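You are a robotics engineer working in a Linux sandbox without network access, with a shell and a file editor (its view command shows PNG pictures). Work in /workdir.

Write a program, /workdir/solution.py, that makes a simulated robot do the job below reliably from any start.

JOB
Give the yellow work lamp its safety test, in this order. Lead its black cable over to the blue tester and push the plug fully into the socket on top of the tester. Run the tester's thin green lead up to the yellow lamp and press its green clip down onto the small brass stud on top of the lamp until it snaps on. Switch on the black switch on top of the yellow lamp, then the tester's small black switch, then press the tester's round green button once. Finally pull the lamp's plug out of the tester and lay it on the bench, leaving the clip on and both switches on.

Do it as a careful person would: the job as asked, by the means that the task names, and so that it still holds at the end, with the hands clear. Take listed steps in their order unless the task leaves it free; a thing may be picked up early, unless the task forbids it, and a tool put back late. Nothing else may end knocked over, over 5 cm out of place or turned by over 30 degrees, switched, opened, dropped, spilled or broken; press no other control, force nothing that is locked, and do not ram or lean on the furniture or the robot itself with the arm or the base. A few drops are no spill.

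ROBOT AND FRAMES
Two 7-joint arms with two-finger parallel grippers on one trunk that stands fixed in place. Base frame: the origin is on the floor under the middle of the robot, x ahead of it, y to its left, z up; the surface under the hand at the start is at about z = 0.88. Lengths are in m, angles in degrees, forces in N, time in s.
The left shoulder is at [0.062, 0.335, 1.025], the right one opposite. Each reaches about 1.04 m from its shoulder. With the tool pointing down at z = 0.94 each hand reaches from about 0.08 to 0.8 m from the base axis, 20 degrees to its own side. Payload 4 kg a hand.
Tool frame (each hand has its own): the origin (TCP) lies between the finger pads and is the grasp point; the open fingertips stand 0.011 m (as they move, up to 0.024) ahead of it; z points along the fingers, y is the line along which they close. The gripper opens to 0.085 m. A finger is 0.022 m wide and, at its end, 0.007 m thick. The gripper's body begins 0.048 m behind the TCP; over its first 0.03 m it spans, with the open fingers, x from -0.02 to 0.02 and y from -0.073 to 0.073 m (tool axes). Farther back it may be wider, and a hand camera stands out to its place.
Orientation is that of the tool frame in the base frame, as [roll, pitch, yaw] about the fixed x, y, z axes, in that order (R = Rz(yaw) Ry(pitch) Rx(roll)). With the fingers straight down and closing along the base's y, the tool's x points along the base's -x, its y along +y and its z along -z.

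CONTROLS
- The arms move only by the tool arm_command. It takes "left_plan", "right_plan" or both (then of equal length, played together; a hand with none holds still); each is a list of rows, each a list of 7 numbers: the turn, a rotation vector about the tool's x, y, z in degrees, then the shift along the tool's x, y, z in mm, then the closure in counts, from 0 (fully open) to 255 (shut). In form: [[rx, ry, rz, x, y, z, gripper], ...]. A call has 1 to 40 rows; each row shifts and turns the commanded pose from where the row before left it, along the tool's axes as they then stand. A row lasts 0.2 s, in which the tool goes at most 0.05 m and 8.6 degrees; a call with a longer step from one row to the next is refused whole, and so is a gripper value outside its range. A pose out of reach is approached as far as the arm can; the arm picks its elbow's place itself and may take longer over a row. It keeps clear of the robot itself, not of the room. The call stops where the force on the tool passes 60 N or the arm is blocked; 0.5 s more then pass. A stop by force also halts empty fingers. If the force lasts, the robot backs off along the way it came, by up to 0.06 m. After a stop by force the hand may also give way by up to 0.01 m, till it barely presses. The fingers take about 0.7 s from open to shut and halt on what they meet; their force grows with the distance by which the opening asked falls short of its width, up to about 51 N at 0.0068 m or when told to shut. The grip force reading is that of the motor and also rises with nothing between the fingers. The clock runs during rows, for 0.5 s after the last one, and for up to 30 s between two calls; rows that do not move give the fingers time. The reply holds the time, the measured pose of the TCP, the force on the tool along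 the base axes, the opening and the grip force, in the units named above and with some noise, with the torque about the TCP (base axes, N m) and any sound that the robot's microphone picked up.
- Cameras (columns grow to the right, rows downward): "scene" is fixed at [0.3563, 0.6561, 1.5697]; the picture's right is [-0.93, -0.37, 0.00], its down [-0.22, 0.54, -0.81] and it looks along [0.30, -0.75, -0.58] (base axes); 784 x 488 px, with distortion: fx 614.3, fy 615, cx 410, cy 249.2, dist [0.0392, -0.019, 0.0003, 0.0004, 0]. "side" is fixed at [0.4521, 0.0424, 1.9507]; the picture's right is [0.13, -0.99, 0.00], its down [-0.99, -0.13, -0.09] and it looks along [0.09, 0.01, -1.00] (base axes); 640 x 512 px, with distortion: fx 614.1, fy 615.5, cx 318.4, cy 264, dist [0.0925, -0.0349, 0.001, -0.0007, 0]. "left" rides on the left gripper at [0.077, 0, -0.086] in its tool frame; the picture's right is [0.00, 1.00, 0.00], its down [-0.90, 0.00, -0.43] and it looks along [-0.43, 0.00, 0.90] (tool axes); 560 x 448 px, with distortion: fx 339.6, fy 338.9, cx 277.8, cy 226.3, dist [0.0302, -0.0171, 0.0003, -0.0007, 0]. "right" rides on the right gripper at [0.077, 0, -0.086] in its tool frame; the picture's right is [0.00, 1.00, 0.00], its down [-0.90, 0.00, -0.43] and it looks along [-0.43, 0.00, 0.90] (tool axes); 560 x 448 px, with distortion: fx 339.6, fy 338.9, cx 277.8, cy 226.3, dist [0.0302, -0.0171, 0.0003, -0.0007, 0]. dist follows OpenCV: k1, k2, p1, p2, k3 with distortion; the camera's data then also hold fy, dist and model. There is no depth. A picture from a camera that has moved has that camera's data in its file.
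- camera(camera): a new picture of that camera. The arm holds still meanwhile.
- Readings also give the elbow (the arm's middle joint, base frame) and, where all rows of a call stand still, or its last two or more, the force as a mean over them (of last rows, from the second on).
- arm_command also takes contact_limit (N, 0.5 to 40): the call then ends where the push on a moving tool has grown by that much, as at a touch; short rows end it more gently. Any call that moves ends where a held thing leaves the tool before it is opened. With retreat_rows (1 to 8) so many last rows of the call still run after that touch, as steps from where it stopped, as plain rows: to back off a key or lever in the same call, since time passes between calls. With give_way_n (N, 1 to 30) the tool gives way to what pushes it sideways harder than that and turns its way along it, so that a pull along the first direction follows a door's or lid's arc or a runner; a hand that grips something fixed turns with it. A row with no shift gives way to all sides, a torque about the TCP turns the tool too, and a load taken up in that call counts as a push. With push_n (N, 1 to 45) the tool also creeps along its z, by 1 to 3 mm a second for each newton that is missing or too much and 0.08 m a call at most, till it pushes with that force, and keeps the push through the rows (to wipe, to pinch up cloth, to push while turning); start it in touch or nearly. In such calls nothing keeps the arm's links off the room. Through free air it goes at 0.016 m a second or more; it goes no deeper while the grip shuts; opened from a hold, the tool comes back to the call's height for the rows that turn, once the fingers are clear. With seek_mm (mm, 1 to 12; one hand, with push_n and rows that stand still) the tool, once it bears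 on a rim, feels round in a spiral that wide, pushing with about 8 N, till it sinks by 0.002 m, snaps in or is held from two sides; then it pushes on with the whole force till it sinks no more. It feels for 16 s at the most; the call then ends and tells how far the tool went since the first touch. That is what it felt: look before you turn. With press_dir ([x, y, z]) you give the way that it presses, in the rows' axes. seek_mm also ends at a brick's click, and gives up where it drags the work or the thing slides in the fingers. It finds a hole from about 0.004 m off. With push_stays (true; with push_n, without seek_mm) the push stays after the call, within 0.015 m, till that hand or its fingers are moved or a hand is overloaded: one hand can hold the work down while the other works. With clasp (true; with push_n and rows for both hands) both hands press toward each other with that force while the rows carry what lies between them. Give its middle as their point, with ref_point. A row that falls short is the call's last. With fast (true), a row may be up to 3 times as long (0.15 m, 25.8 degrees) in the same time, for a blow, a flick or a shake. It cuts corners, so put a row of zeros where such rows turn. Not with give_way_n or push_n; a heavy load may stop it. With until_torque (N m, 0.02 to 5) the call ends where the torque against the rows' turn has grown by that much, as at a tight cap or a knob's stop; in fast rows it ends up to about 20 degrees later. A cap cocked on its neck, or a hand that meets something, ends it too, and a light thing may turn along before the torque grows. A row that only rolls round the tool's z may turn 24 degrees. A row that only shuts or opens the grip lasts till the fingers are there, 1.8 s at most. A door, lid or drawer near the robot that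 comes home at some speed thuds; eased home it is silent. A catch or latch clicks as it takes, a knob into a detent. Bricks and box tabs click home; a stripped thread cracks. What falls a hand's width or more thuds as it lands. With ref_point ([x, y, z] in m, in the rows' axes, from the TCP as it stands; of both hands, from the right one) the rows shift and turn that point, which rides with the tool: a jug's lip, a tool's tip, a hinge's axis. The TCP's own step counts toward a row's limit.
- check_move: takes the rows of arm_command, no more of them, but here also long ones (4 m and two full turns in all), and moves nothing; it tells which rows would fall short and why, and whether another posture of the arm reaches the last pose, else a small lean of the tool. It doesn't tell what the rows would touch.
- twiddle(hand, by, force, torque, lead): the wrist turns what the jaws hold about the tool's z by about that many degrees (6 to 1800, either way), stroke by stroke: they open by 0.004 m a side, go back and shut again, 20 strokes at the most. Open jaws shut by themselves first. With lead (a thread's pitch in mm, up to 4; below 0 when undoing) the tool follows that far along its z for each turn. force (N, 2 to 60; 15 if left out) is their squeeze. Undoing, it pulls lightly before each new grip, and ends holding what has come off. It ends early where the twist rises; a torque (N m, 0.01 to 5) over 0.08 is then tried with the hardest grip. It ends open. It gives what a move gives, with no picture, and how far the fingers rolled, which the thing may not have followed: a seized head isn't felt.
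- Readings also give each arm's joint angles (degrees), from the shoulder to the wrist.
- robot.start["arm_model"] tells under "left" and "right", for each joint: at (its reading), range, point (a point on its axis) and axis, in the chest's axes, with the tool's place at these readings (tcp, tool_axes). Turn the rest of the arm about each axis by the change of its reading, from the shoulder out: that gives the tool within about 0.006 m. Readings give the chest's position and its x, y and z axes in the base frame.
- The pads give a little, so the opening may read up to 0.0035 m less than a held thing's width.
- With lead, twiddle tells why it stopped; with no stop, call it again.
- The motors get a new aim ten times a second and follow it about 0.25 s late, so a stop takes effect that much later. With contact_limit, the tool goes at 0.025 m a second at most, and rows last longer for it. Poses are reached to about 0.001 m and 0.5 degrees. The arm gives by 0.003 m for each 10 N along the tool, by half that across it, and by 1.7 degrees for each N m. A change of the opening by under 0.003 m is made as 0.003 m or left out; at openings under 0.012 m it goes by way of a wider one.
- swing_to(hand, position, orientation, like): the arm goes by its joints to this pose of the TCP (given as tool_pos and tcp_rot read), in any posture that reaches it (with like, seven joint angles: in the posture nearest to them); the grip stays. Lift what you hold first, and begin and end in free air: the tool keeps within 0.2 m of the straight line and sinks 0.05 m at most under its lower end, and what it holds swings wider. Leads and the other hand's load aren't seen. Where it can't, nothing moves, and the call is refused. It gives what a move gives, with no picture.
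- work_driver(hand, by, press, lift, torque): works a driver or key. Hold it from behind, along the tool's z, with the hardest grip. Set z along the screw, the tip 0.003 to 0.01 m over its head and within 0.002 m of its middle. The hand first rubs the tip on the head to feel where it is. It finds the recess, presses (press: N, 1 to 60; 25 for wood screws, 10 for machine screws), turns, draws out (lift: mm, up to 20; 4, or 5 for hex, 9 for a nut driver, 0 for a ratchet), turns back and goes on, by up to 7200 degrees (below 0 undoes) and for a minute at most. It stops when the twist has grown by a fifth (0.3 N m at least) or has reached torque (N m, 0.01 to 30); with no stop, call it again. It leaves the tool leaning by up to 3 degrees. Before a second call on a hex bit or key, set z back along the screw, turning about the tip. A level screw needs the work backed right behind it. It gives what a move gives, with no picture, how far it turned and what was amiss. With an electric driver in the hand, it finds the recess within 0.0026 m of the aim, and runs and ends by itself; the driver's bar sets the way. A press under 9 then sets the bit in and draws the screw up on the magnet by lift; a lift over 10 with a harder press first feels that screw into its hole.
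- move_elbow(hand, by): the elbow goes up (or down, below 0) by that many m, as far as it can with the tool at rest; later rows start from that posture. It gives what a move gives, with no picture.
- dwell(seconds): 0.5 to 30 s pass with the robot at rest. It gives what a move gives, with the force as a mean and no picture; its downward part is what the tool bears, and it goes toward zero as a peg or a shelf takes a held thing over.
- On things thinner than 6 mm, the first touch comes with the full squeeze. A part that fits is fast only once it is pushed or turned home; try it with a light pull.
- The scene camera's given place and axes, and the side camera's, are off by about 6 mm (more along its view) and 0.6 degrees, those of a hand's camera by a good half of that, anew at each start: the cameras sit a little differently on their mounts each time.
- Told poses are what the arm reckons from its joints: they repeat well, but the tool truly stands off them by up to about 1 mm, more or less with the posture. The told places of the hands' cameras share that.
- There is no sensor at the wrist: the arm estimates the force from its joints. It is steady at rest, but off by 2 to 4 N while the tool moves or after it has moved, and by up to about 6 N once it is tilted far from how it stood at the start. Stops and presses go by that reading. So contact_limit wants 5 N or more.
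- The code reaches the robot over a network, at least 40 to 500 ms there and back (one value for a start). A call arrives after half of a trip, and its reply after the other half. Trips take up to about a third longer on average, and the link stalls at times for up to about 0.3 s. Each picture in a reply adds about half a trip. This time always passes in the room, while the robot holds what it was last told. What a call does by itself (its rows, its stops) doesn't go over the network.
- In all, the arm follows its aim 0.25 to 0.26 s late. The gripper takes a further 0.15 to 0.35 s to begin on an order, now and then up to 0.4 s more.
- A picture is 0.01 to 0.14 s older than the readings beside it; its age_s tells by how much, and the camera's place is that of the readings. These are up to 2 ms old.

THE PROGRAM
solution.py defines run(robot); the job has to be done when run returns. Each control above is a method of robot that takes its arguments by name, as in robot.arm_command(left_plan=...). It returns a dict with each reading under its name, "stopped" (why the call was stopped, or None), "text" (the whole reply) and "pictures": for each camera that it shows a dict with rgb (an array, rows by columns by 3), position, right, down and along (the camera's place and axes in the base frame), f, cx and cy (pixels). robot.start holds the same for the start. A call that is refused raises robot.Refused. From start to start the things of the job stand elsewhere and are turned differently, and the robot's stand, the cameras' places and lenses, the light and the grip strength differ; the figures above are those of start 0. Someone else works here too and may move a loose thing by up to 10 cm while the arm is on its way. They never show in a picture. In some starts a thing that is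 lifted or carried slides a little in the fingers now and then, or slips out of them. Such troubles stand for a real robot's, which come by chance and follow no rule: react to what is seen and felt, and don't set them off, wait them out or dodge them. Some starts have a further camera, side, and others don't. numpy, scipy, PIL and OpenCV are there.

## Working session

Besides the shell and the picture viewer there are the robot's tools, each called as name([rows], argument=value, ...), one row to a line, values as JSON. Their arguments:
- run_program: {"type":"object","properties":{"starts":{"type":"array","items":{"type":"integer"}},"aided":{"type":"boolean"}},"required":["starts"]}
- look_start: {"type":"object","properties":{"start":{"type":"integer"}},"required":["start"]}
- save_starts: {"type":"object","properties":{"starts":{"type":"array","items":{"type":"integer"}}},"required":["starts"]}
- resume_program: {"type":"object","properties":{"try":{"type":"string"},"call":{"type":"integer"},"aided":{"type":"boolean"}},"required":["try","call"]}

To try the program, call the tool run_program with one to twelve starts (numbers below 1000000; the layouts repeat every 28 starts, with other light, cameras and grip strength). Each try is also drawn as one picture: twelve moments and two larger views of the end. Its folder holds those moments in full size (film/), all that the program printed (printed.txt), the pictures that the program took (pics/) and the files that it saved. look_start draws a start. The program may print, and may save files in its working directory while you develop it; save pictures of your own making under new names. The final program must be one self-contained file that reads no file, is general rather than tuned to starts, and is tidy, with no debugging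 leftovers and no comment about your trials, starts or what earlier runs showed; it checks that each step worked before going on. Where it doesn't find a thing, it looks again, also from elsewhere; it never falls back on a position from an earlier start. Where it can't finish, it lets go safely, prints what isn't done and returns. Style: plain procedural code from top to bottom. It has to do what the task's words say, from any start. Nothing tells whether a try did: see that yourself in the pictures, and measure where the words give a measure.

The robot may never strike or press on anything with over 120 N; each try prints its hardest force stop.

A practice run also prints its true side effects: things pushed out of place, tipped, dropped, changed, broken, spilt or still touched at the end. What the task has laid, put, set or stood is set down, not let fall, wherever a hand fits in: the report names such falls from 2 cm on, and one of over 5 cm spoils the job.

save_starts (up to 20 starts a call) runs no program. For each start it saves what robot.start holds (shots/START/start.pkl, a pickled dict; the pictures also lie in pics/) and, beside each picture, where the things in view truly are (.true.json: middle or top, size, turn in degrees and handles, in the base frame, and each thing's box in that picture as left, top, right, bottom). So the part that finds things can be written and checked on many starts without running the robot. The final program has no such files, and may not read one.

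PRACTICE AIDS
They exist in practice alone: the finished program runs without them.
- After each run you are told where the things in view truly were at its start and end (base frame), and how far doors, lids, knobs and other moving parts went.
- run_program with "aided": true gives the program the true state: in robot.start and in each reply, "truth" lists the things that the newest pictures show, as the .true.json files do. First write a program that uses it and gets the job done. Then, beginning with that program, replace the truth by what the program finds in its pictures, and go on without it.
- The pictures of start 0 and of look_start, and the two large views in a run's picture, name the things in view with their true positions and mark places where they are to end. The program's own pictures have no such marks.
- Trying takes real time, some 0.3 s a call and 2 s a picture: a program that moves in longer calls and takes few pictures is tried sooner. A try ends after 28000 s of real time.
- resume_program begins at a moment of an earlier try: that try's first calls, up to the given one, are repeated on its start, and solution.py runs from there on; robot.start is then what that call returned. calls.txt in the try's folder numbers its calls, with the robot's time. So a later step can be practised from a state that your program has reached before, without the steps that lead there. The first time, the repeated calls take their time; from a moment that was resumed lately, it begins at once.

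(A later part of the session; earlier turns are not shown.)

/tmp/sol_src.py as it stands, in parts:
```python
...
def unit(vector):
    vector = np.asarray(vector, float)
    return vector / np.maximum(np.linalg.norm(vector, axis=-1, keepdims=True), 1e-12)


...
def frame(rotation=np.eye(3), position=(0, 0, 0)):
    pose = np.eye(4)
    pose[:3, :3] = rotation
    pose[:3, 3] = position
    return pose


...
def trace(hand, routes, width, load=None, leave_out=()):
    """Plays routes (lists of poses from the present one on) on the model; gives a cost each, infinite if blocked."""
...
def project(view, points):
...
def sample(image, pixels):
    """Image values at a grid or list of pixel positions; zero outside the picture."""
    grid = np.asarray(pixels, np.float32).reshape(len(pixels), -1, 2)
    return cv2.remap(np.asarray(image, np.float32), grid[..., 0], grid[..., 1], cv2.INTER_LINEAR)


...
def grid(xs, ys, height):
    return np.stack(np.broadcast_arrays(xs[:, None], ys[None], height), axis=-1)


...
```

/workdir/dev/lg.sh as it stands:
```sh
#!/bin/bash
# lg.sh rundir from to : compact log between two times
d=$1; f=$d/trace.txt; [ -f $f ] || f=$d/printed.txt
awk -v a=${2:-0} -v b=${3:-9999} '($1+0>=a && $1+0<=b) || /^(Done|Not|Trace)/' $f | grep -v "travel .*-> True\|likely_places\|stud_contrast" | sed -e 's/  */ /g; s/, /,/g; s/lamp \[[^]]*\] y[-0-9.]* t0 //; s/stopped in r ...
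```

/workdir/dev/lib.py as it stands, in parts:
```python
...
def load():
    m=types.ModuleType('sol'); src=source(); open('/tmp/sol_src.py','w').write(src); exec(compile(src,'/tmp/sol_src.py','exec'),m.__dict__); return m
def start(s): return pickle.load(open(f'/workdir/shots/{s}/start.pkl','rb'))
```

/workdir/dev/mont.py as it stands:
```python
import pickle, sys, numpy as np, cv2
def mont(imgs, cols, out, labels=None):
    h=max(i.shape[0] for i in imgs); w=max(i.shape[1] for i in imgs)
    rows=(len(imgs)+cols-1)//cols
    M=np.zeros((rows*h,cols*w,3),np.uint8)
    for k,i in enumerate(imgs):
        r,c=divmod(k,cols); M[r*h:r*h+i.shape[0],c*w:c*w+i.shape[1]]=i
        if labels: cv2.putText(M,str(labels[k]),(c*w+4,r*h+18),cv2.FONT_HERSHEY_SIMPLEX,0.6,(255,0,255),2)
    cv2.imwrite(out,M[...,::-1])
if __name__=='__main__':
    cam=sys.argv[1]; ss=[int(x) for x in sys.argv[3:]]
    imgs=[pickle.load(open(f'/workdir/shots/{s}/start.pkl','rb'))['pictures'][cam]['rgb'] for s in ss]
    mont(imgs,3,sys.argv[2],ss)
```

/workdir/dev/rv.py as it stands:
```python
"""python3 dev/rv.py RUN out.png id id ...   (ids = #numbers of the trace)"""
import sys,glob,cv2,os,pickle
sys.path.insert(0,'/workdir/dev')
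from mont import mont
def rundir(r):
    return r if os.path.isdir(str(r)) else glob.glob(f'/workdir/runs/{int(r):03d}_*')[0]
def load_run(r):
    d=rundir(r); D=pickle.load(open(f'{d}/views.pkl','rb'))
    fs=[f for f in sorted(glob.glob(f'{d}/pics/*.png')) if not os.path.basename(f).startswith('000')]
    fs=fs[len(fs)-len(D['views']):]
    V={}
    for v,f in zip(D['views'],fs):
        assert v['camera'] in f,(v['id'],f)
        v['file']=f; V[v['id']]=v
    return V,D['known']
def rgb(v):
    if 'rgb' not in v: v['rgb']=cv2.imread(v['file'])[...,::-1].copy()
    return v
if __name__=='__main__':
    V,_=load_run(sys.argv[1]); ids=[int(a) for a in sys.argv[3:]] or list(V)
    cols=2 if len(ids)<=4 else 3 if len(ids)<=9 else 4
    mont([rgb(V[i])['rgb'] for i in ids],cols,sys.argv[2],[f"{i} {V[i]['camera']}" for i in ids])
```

View /tmp/m.png

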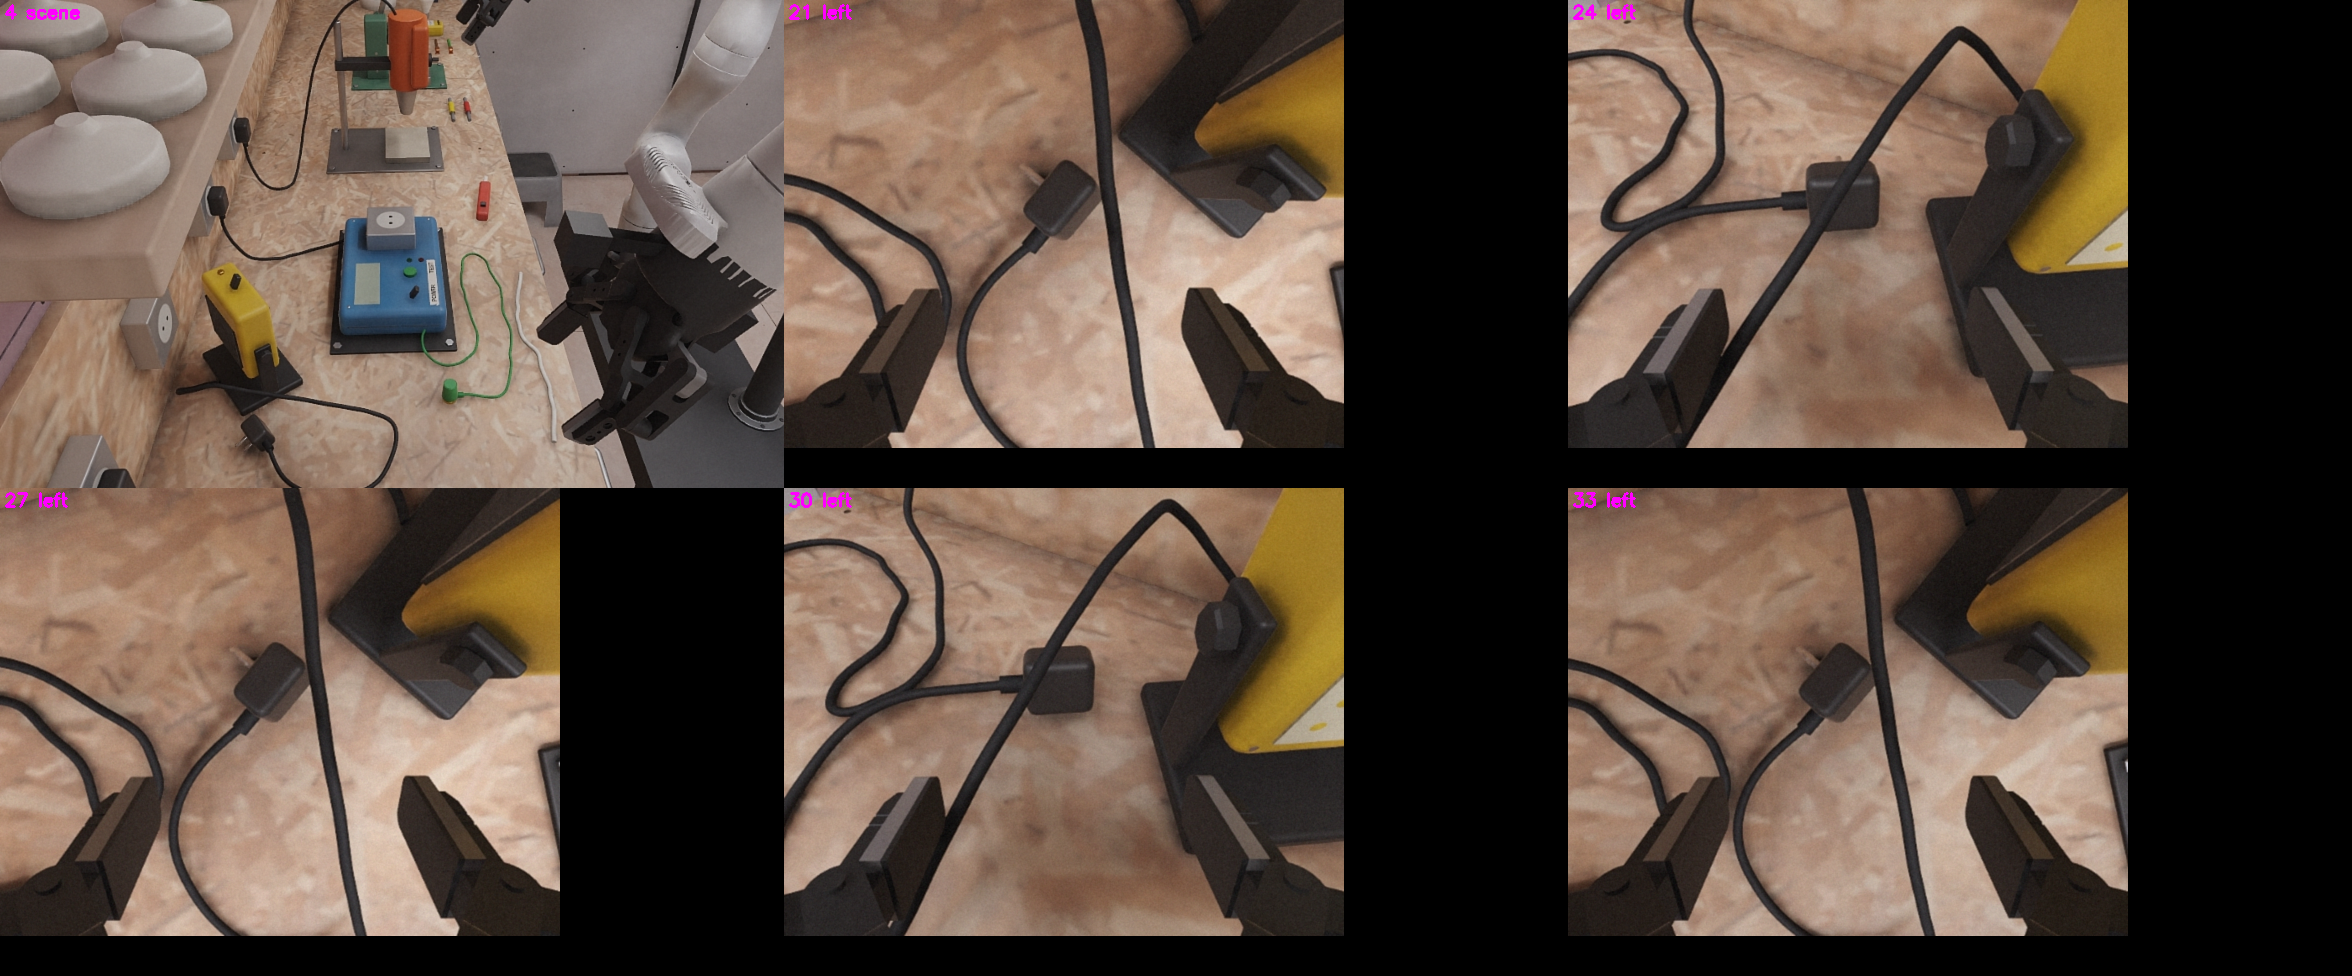

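```bash
cd /workdir; W=220 dev/lg.sh runs/013_start3 100 165 | grep -v "stud_ev" | head -60; python3 dev/rv.py runs/013_start3 /tmp/m.png $(awk '$1>95 && $1<175' runs/013_start3/trace.txt | grep -o "#[0-9]* pic" | tr -d '#pic ' | head -9)
```

```text
Done: find the tester and the lamp
 101.0 #51 arm_c R 12 {'contact_limit': 10} [549.5,-192.7,1026.8] [-179.3,0,0.3] q [18,28,5,73,-3,79,-13] F [0.4,1.5,1.5] w 0.0 ['STOP 8 (right hand)
 103.0 #52 arm_c R 7 {'push_n': 25} [549.7,-191.9,1024.5] [-179.2,-0.1,0.3] q [18,28,5,73,-3,78,-13] F [-2.7,0.3,24] w 0.0 ['heard: snap']
 104.6 #53 arm_c R 5 {'push_n': 2} [550,-192.2,1024.7] [-179.3,0.4,0.4] q [18,28,5,72,-3,79,-13] F [1.2,2,3.3] w 0.0 
 106.2 #54 arm_c R 5 [549.6,-193.4,1094.6] [-179.4,0.4,0.3] q [18,28,5,61,-3,92,-13] F [1.9,2,0.5] w 0.0 
 106.2 press_on_plug -> None cpu 1.0
 106.2 #55 pic left plug [0.55,-0.195,0.979] y-90.0 t0 lamp [0.598,0.276,0.967] y106.0 t0
 106.2 #56 pic right plug [0.55,-0.195,0.979] y-90.0 t0 lamp [0.598,0.276,0.967] y106.0 t0
 106.2 fit (v55,v56) [[549.2,-193.2,988.9] [-0,-0,-90.1]] (16,10,6..5) -> ([[549.9,-193.7,987.6] [-0.2,0.1,-89.9]],0.785)
Done: plug the lamp into the tester
 106.2 find_loose clip
 111.5 #57 arm_c L 13 [416.3,106.9,988] [180,-20.6,15.2] q [18,14,-33,108,33,55,-82] F [1.7,0.5,-1.5] w 0.0853 
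 111.5 #58 pic left plug [0.55,-0.195,0.979] y-90.0 t0 clip [0.459,0.117,0.897] y-94.0 t0
 114.6 #59 arm_c L 10 [392.5,52.5,938.1] [179.3,-60.5,45.6] q [66,44,-11,97,55,88,-149] F [0.8,0.7,-0.3] w 0.0853 
 114.6 #60 pic left plug [0.55,-0.195,0.979] y-90.0 t0 clip [0.459,0.117,0.897] y-94.0 t0
 114.6 pose_in (v58,v60) clip [0.461,0.121,0.896] -> ([[458.7,117.4,897.5] [-1,-1,-95.2]],0.846)
 114.6 cable_near (v58,v60) [0.459,0.117,0.898] -> arr(451,3)
 114.6 find_loose -> True cpu 2.8
 114.6 take_hold clip G
 114.6 plan_carry clip G -> ((left,[[-7.9,-2.9,20.5] [180,-30,20]]),(left,[[-4,-3.4,20.5] [180,-20,40]]),(left,[[-0.4,-2.4,19.7] [180,-10,80]])..50)
 121.9 #61 arm_c L 18 [451.4,154.4,964.8] [178.9,-30.8,-74.3] q [-44,31,-67,113,3,38,57] F [0.5,-1.8,0.9] w 0.0416 
 121.9 ELBOW OFF 0.142 predicted [-7,16,-13,113,-36,47,94]
 124.1 #62 move_ L 0 [451.1,154.1,964.8] [178.9,-30.7,-74.3] q [-20,18,-30,113,-30,43,88] F [0.4,-0.7,1] w 0.0416 
 124.1 #63 pic left plug [0.55,-0.195,0.979] y-90.0 t0 clip [0.459,0.117,0.897] y-94.0 t0
 124.1 fit (v63) [[458.7,117.4,897.5] [-1,-1,-95.2]] (14,8,5..5) -> ([[458.8,115.7,897.2] [-1.1,-1.6,-96.1]],0.690)
 127.7 #64 arm_c L 14 {'contact_limit': 12} [458.2,125.2,917.5] [178.8,-31.2,-75.3] q [-16,25,-31,115,-30,33,88] F [0.3,0.4,0.2] w 0.0416 
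 133.2 #65 arm_c L 1 [460.9,125.5,921.5] [179.6,-31.4,-75.6] q [-16,25,-31,115,-30,33,89] F [1.9,1.4,7.3] w 0.026 
 133.2 take_hold -> left cpu 1.0
 135.1 #66 arm_c L 6 [458.1,141.9,970.6] [179.3,-31.3,-75.2] q [-19,19,-30,112,-29,43,86] F [4.5,2.1,4.9] w 0.0252 
 135.1 snap_clip left
 135.1 check_lamp left arr(2,4)
 136.3 #67 arm_c L 3 [455,140.5,966.9] [178.9,-31.2,-75.3] q [-19,19,-30,112,-29,43,86] F [2,1.1,0.7] w 0.0252 
 139.8 #68 arm_c L 10 [575.7,263.8,1162.7] [177.5,-25.7,-79.1] q [-20,30,-24,53,-14,96,76] F [-1.2,-14.4,-5.4] w 0.0252 ['STOP 10 (left hand): the arm was blocked (hand on ']
 139.8 travel left [[585.8,318.6,1163.8] [180,-20,-75]] arr(2,4) -> False
 142.0 #69 arm_c L 4 [569.3,262.6,1163.3] [175.1,-25.4,-62.3] q [-20,24,-21,62,-16,88,64] F [-1.2,-11.7,-5.6] w 0.0252 ['STOP 4 (left hand): the arm was blocked (hand on s']
 142.0 travel left [[575.4,314.2,1163.8] [180,-20,-60]] arr(2,4) -> False
 143.7 #70 arm_c L 4 [573.7,276.9,1162] [176.7,-36.4,-78.2] q [-28,30,-26,59,-24,93,83] F [1.3,-2,1.8] w 0.0304 ['STOP 4 (left hand)
 143.7 travel left [[580.9,336.9,1154.5] [180,-30,-75]] arr(2,4) -> False
 143.7 check_lamp -> None cpu 1.0
 143.7 snap_clip -> False cpu 1.0
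 143.7 put_away left clip
 143.7 lay_down left clip
 143.7 best_goal left clip G -> [[749.4,-23.5,896.8] [0,0,-90]]
 148.5 #71 arm_c L 19 [752.4,-3.3,935] [-179.5,-29.5,-68.8] q [12,58,-16,42,-10,62,54] F [-1.5,1.7,0.9] w 0.0 ['heard: thud']
 149.7 #72 arm_c L 3 [752.5,-3.6,935.2] [-179.4,-29.6,-68.9] q [12,58,-16,42,-10,62,54] F [-1.3,1,0.8] w 0.0 
 150.9 #73 arm_c L 3 [747.2,-15.2,937.4] [179.9,-30,-69.9] q [12,58,-17,41,-10,63,54] F [0.4,1.4,-0.3] w 0.0 
 152.3 #74 arm_c L 1 [746.1,-16.8,937.3] [179.7,-29.9,-69.9] q [12,58,-17,40,-10,63,54] F [-3.5,1.6,-0.2] w 0.0416 
 154.1 #75 arm_c L 6 [738.7,4.5,991.1] [179.6,-29.9,-70.2] q [11,55,-17,38,-10,70,54] F [-0.7,-0.7,0.8] w 0.0416 
 154.1 lay_down -> None
 154.1 survey
 158.5 #76 arm_c L 16 [423.6,362.3,1270.9] [179.8,-34.8,-0.4] q [-10,-15,1,88,-6,73,11] F [0.2,-0.6,0.1] w 0.0848 
 159.7 #77 arm_c L 3 [423.9,362,1270.7] [179.8,-34.8,-0.4] q [-10,-15,1,88,-6,73,11] F [0.2,-0.4,0.1] w 0.0853 
 160.7 #78 arm_c L 2 [420.6,360.8,1270.6] [179.9,-34.8,0.1] q [-10,-16,0,88,-6,73,10] F [0.8,-0.3,-0.5] w 0.0853 
 163.7 #79 arm_c R 10 [418.8,-360.1,1269.8] [179.7,-34.7,0.3] q [11,-17,12,89,3,73,2] F [1.3,1.6,-1.1] w 0.0853 
 163.7 #80 pic scene plug [0.55,-0.195,0.979] y-90.0 t2 lamp [0.677,0.291,0.92] y142.0 t97
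 163.7 #81 pic side plug [0.55,-0.195,0.979] y-90.0 t2 lamp [0.677,0.291,0.92] y142.0 t97
Not done: snap the clip onto the stud
Not done: switch the lamp on
Not done: switch the tester on
Not done: press the test button
```

View /tmp/m.png

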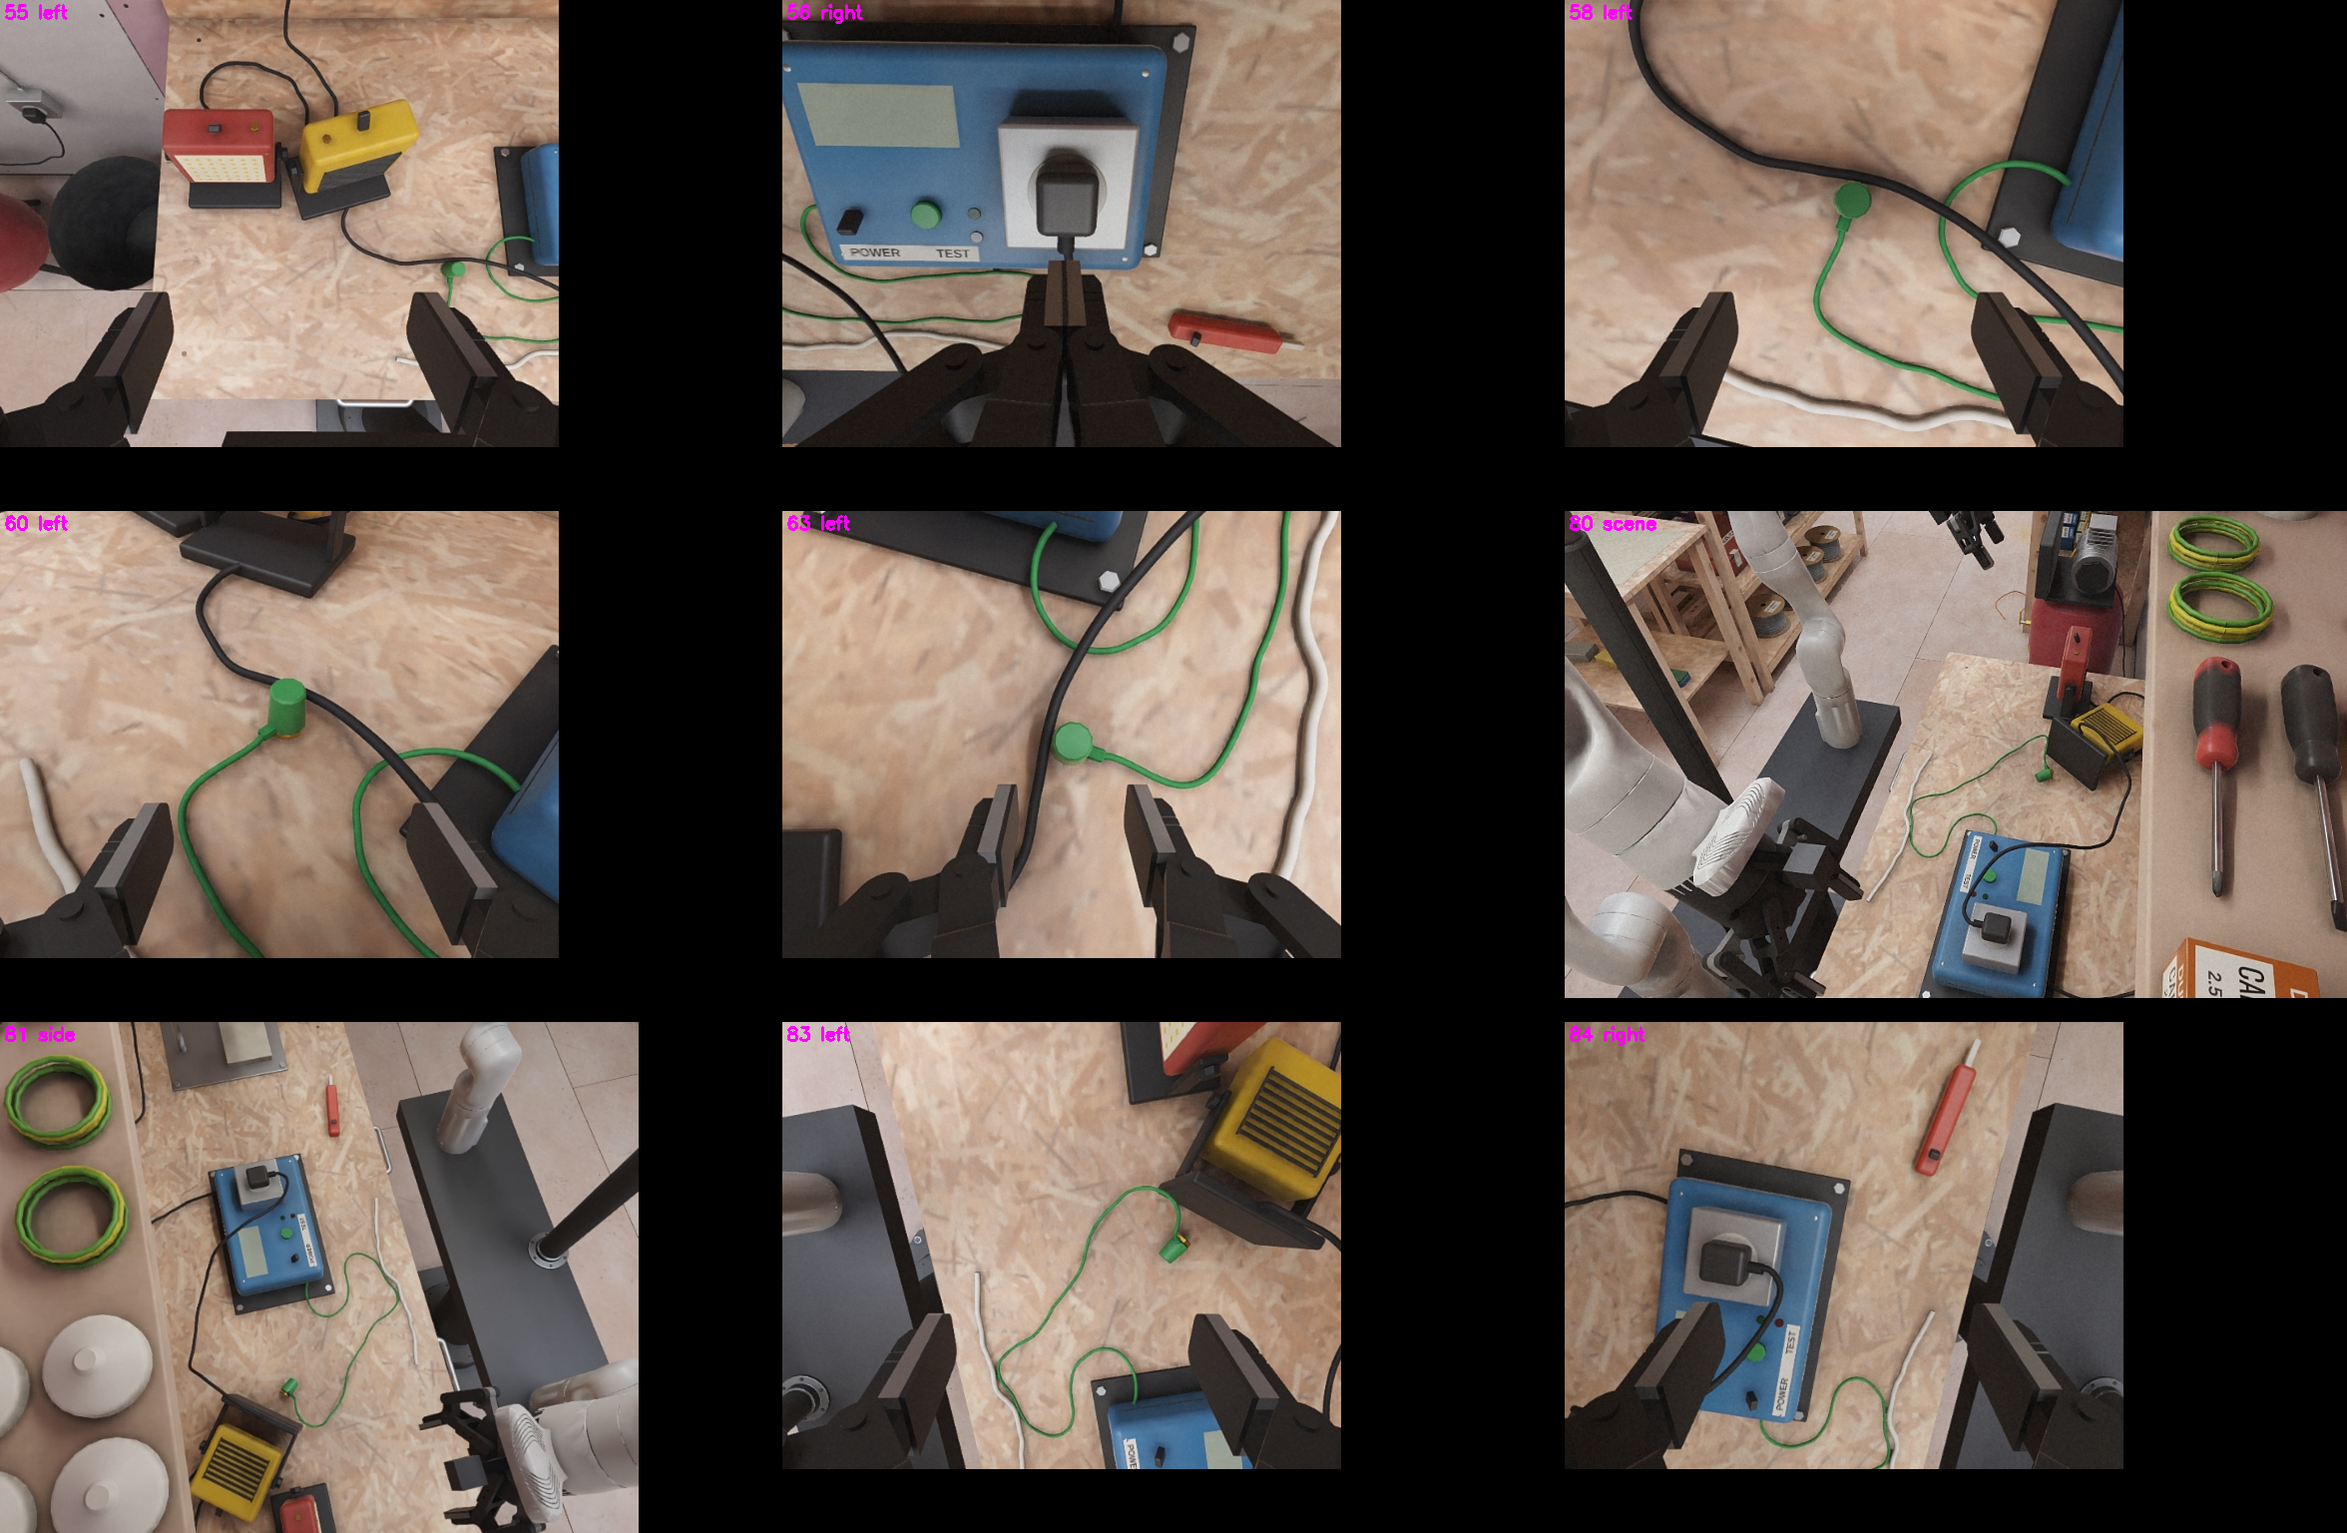

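```bash
cd /workdir; for d in runs/013_start*; do echo -n "$d: "; awk '/take_hold (clip|plug)/{n=$3} /arm_c [LR] 1 /{w=$0; sub(/.* w /,"",w); last=w} /take_hold ->/{printf "%s %s %s| ", n, last, $4}' $d/trace.txt | cut -c1-220; echo; done
cat > /tmp/m2.py <<'EOF'
import sys,re; sys.path.insert(0,'/workdir/dev')
from rv import *
ims=[];ls=[]
for s in (1,8,13,18,21,23,26,27):
    d=f'/workdir/runs/013_start{s}'; V,_=load_run(d); L=open(d+'/trace.txt').read().split('\n')
    for i,l in enumerate(L):
        if 'take_hold clip' in l:
            ids=[int(m.group(1)) for x in L[i:i+14] for m in [re.search(r'#(\d+) pic',x)] if m][:1]
            for k in ids: ims.append(rgb(V[k])['rgb'][100:420,100:460]); ls.append(f'{s} #{k}')
mont(ims,4,'/tmp/m.png',ls)
EOF
python3 /tmp/m2.py
```

```text
runs/013_start1: plug 0.04  left| clip 0.0223  left| plug 0.036  right| plug 0.036  right| plug 0.036  left| plug 0.036  left| plug 0.036  right| plug 0.0364  right| 

runs/013_start13: plug 0.0361  left| clip 0.022  left| plug 0.0361  right| 

runs/013_start15: plug  None| plug  None| plug  None| plug  None| plug  None| plug  None| plug  None| 

runs/013_start18: plug 0.0404  left| clip 0.0224  left| plug 0.036  right| 

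runs/013_start19: plug 0.0365  left| 

runs/013_start20: plug  None| plug  None| plug  None| plug  None| plug  None| plug  None| plug  None| 

runs/013_start21: plug 0.04  right| clip 0.022  left| plug 0.0364  right| 

runs/013_start23: plug 0.0359  left| plug 0.0359  left| clip 0.0219  left| plug 0.0359  right| 

runs/013_start26: plug 0.0404  right| clip 0.0223  left| plug 0.036  right| 

runs/013_start27: plug 0.036  left| clip 0.0221  left| plug 0.036  right| 

runs/013_start3: plug 0.0369  right| clip 0.026  left| clip 0.022  left| clip 0.0423  None| clip 0.0423  None| clip 0.0423  None| 

runs/013_start8: plug 0.0405  left| clip 0.0224  left| plug 0.0359  right| plug 0.0359  right| plug 0.0359  right| plug 0.0359  right| plug 0.0359  right| plug 0.0359  left| 
```

View /tmp/m.png

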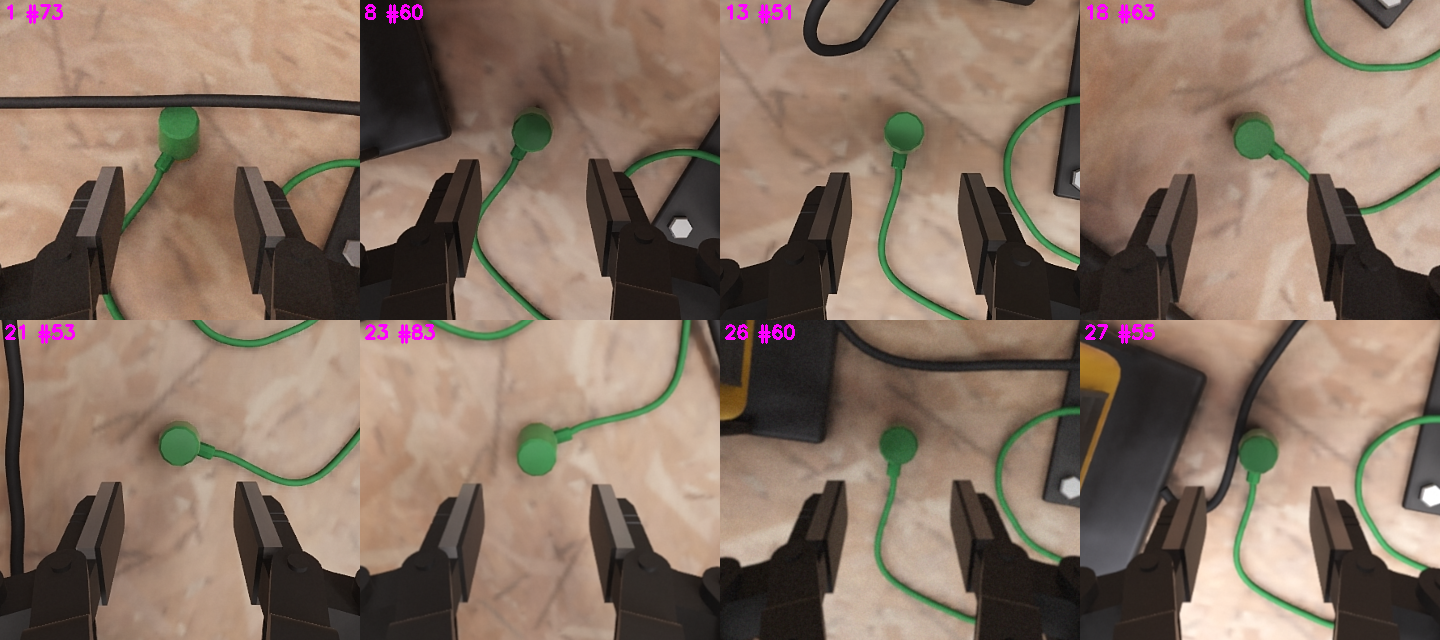

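```bash
cd /workdir; cat > /tmp/m3.py <<'EOF'
import sys,re; sys.path.insert(0,'/workdir/dev')
from rv import *
import numpy as np
src=''.join(open('/workdir/dev/parts/'+f).read() for f in sorted(os.listdir('/workdir/dev/parts')) if f.endswith('.py')); exec(src)
ims=[];ls=[]
for s in range(28):
    st=pickle.load(open(f'/workdir/shots/{s}/start.pkl','rb'))
    cams=st['pictures']; c='side' if 'side' in cams else 'scene'
    v=dict(cams[c]); v['pose']=frame(unit([v['right'],v['down'],v['along']]).T,v['position'])
    xs=np.arange(1.02,0.3,-0.002); ys=np.arange(0.55,-0.3,-0.002)
    im=sample(v['rgb'],project(v,grid(xs,ys,0.89))).astype(np.uint8)
    ims.append(im); ls.append(f'{s} {c}')
mont(ims[:15],5,'/tmp/m.png',ls[:15]); mont(ims[15:],5,'/tmp/m2.png',ls[15:])
EOF
python3 /tmp/m3.py
```

```text
(no output)
```

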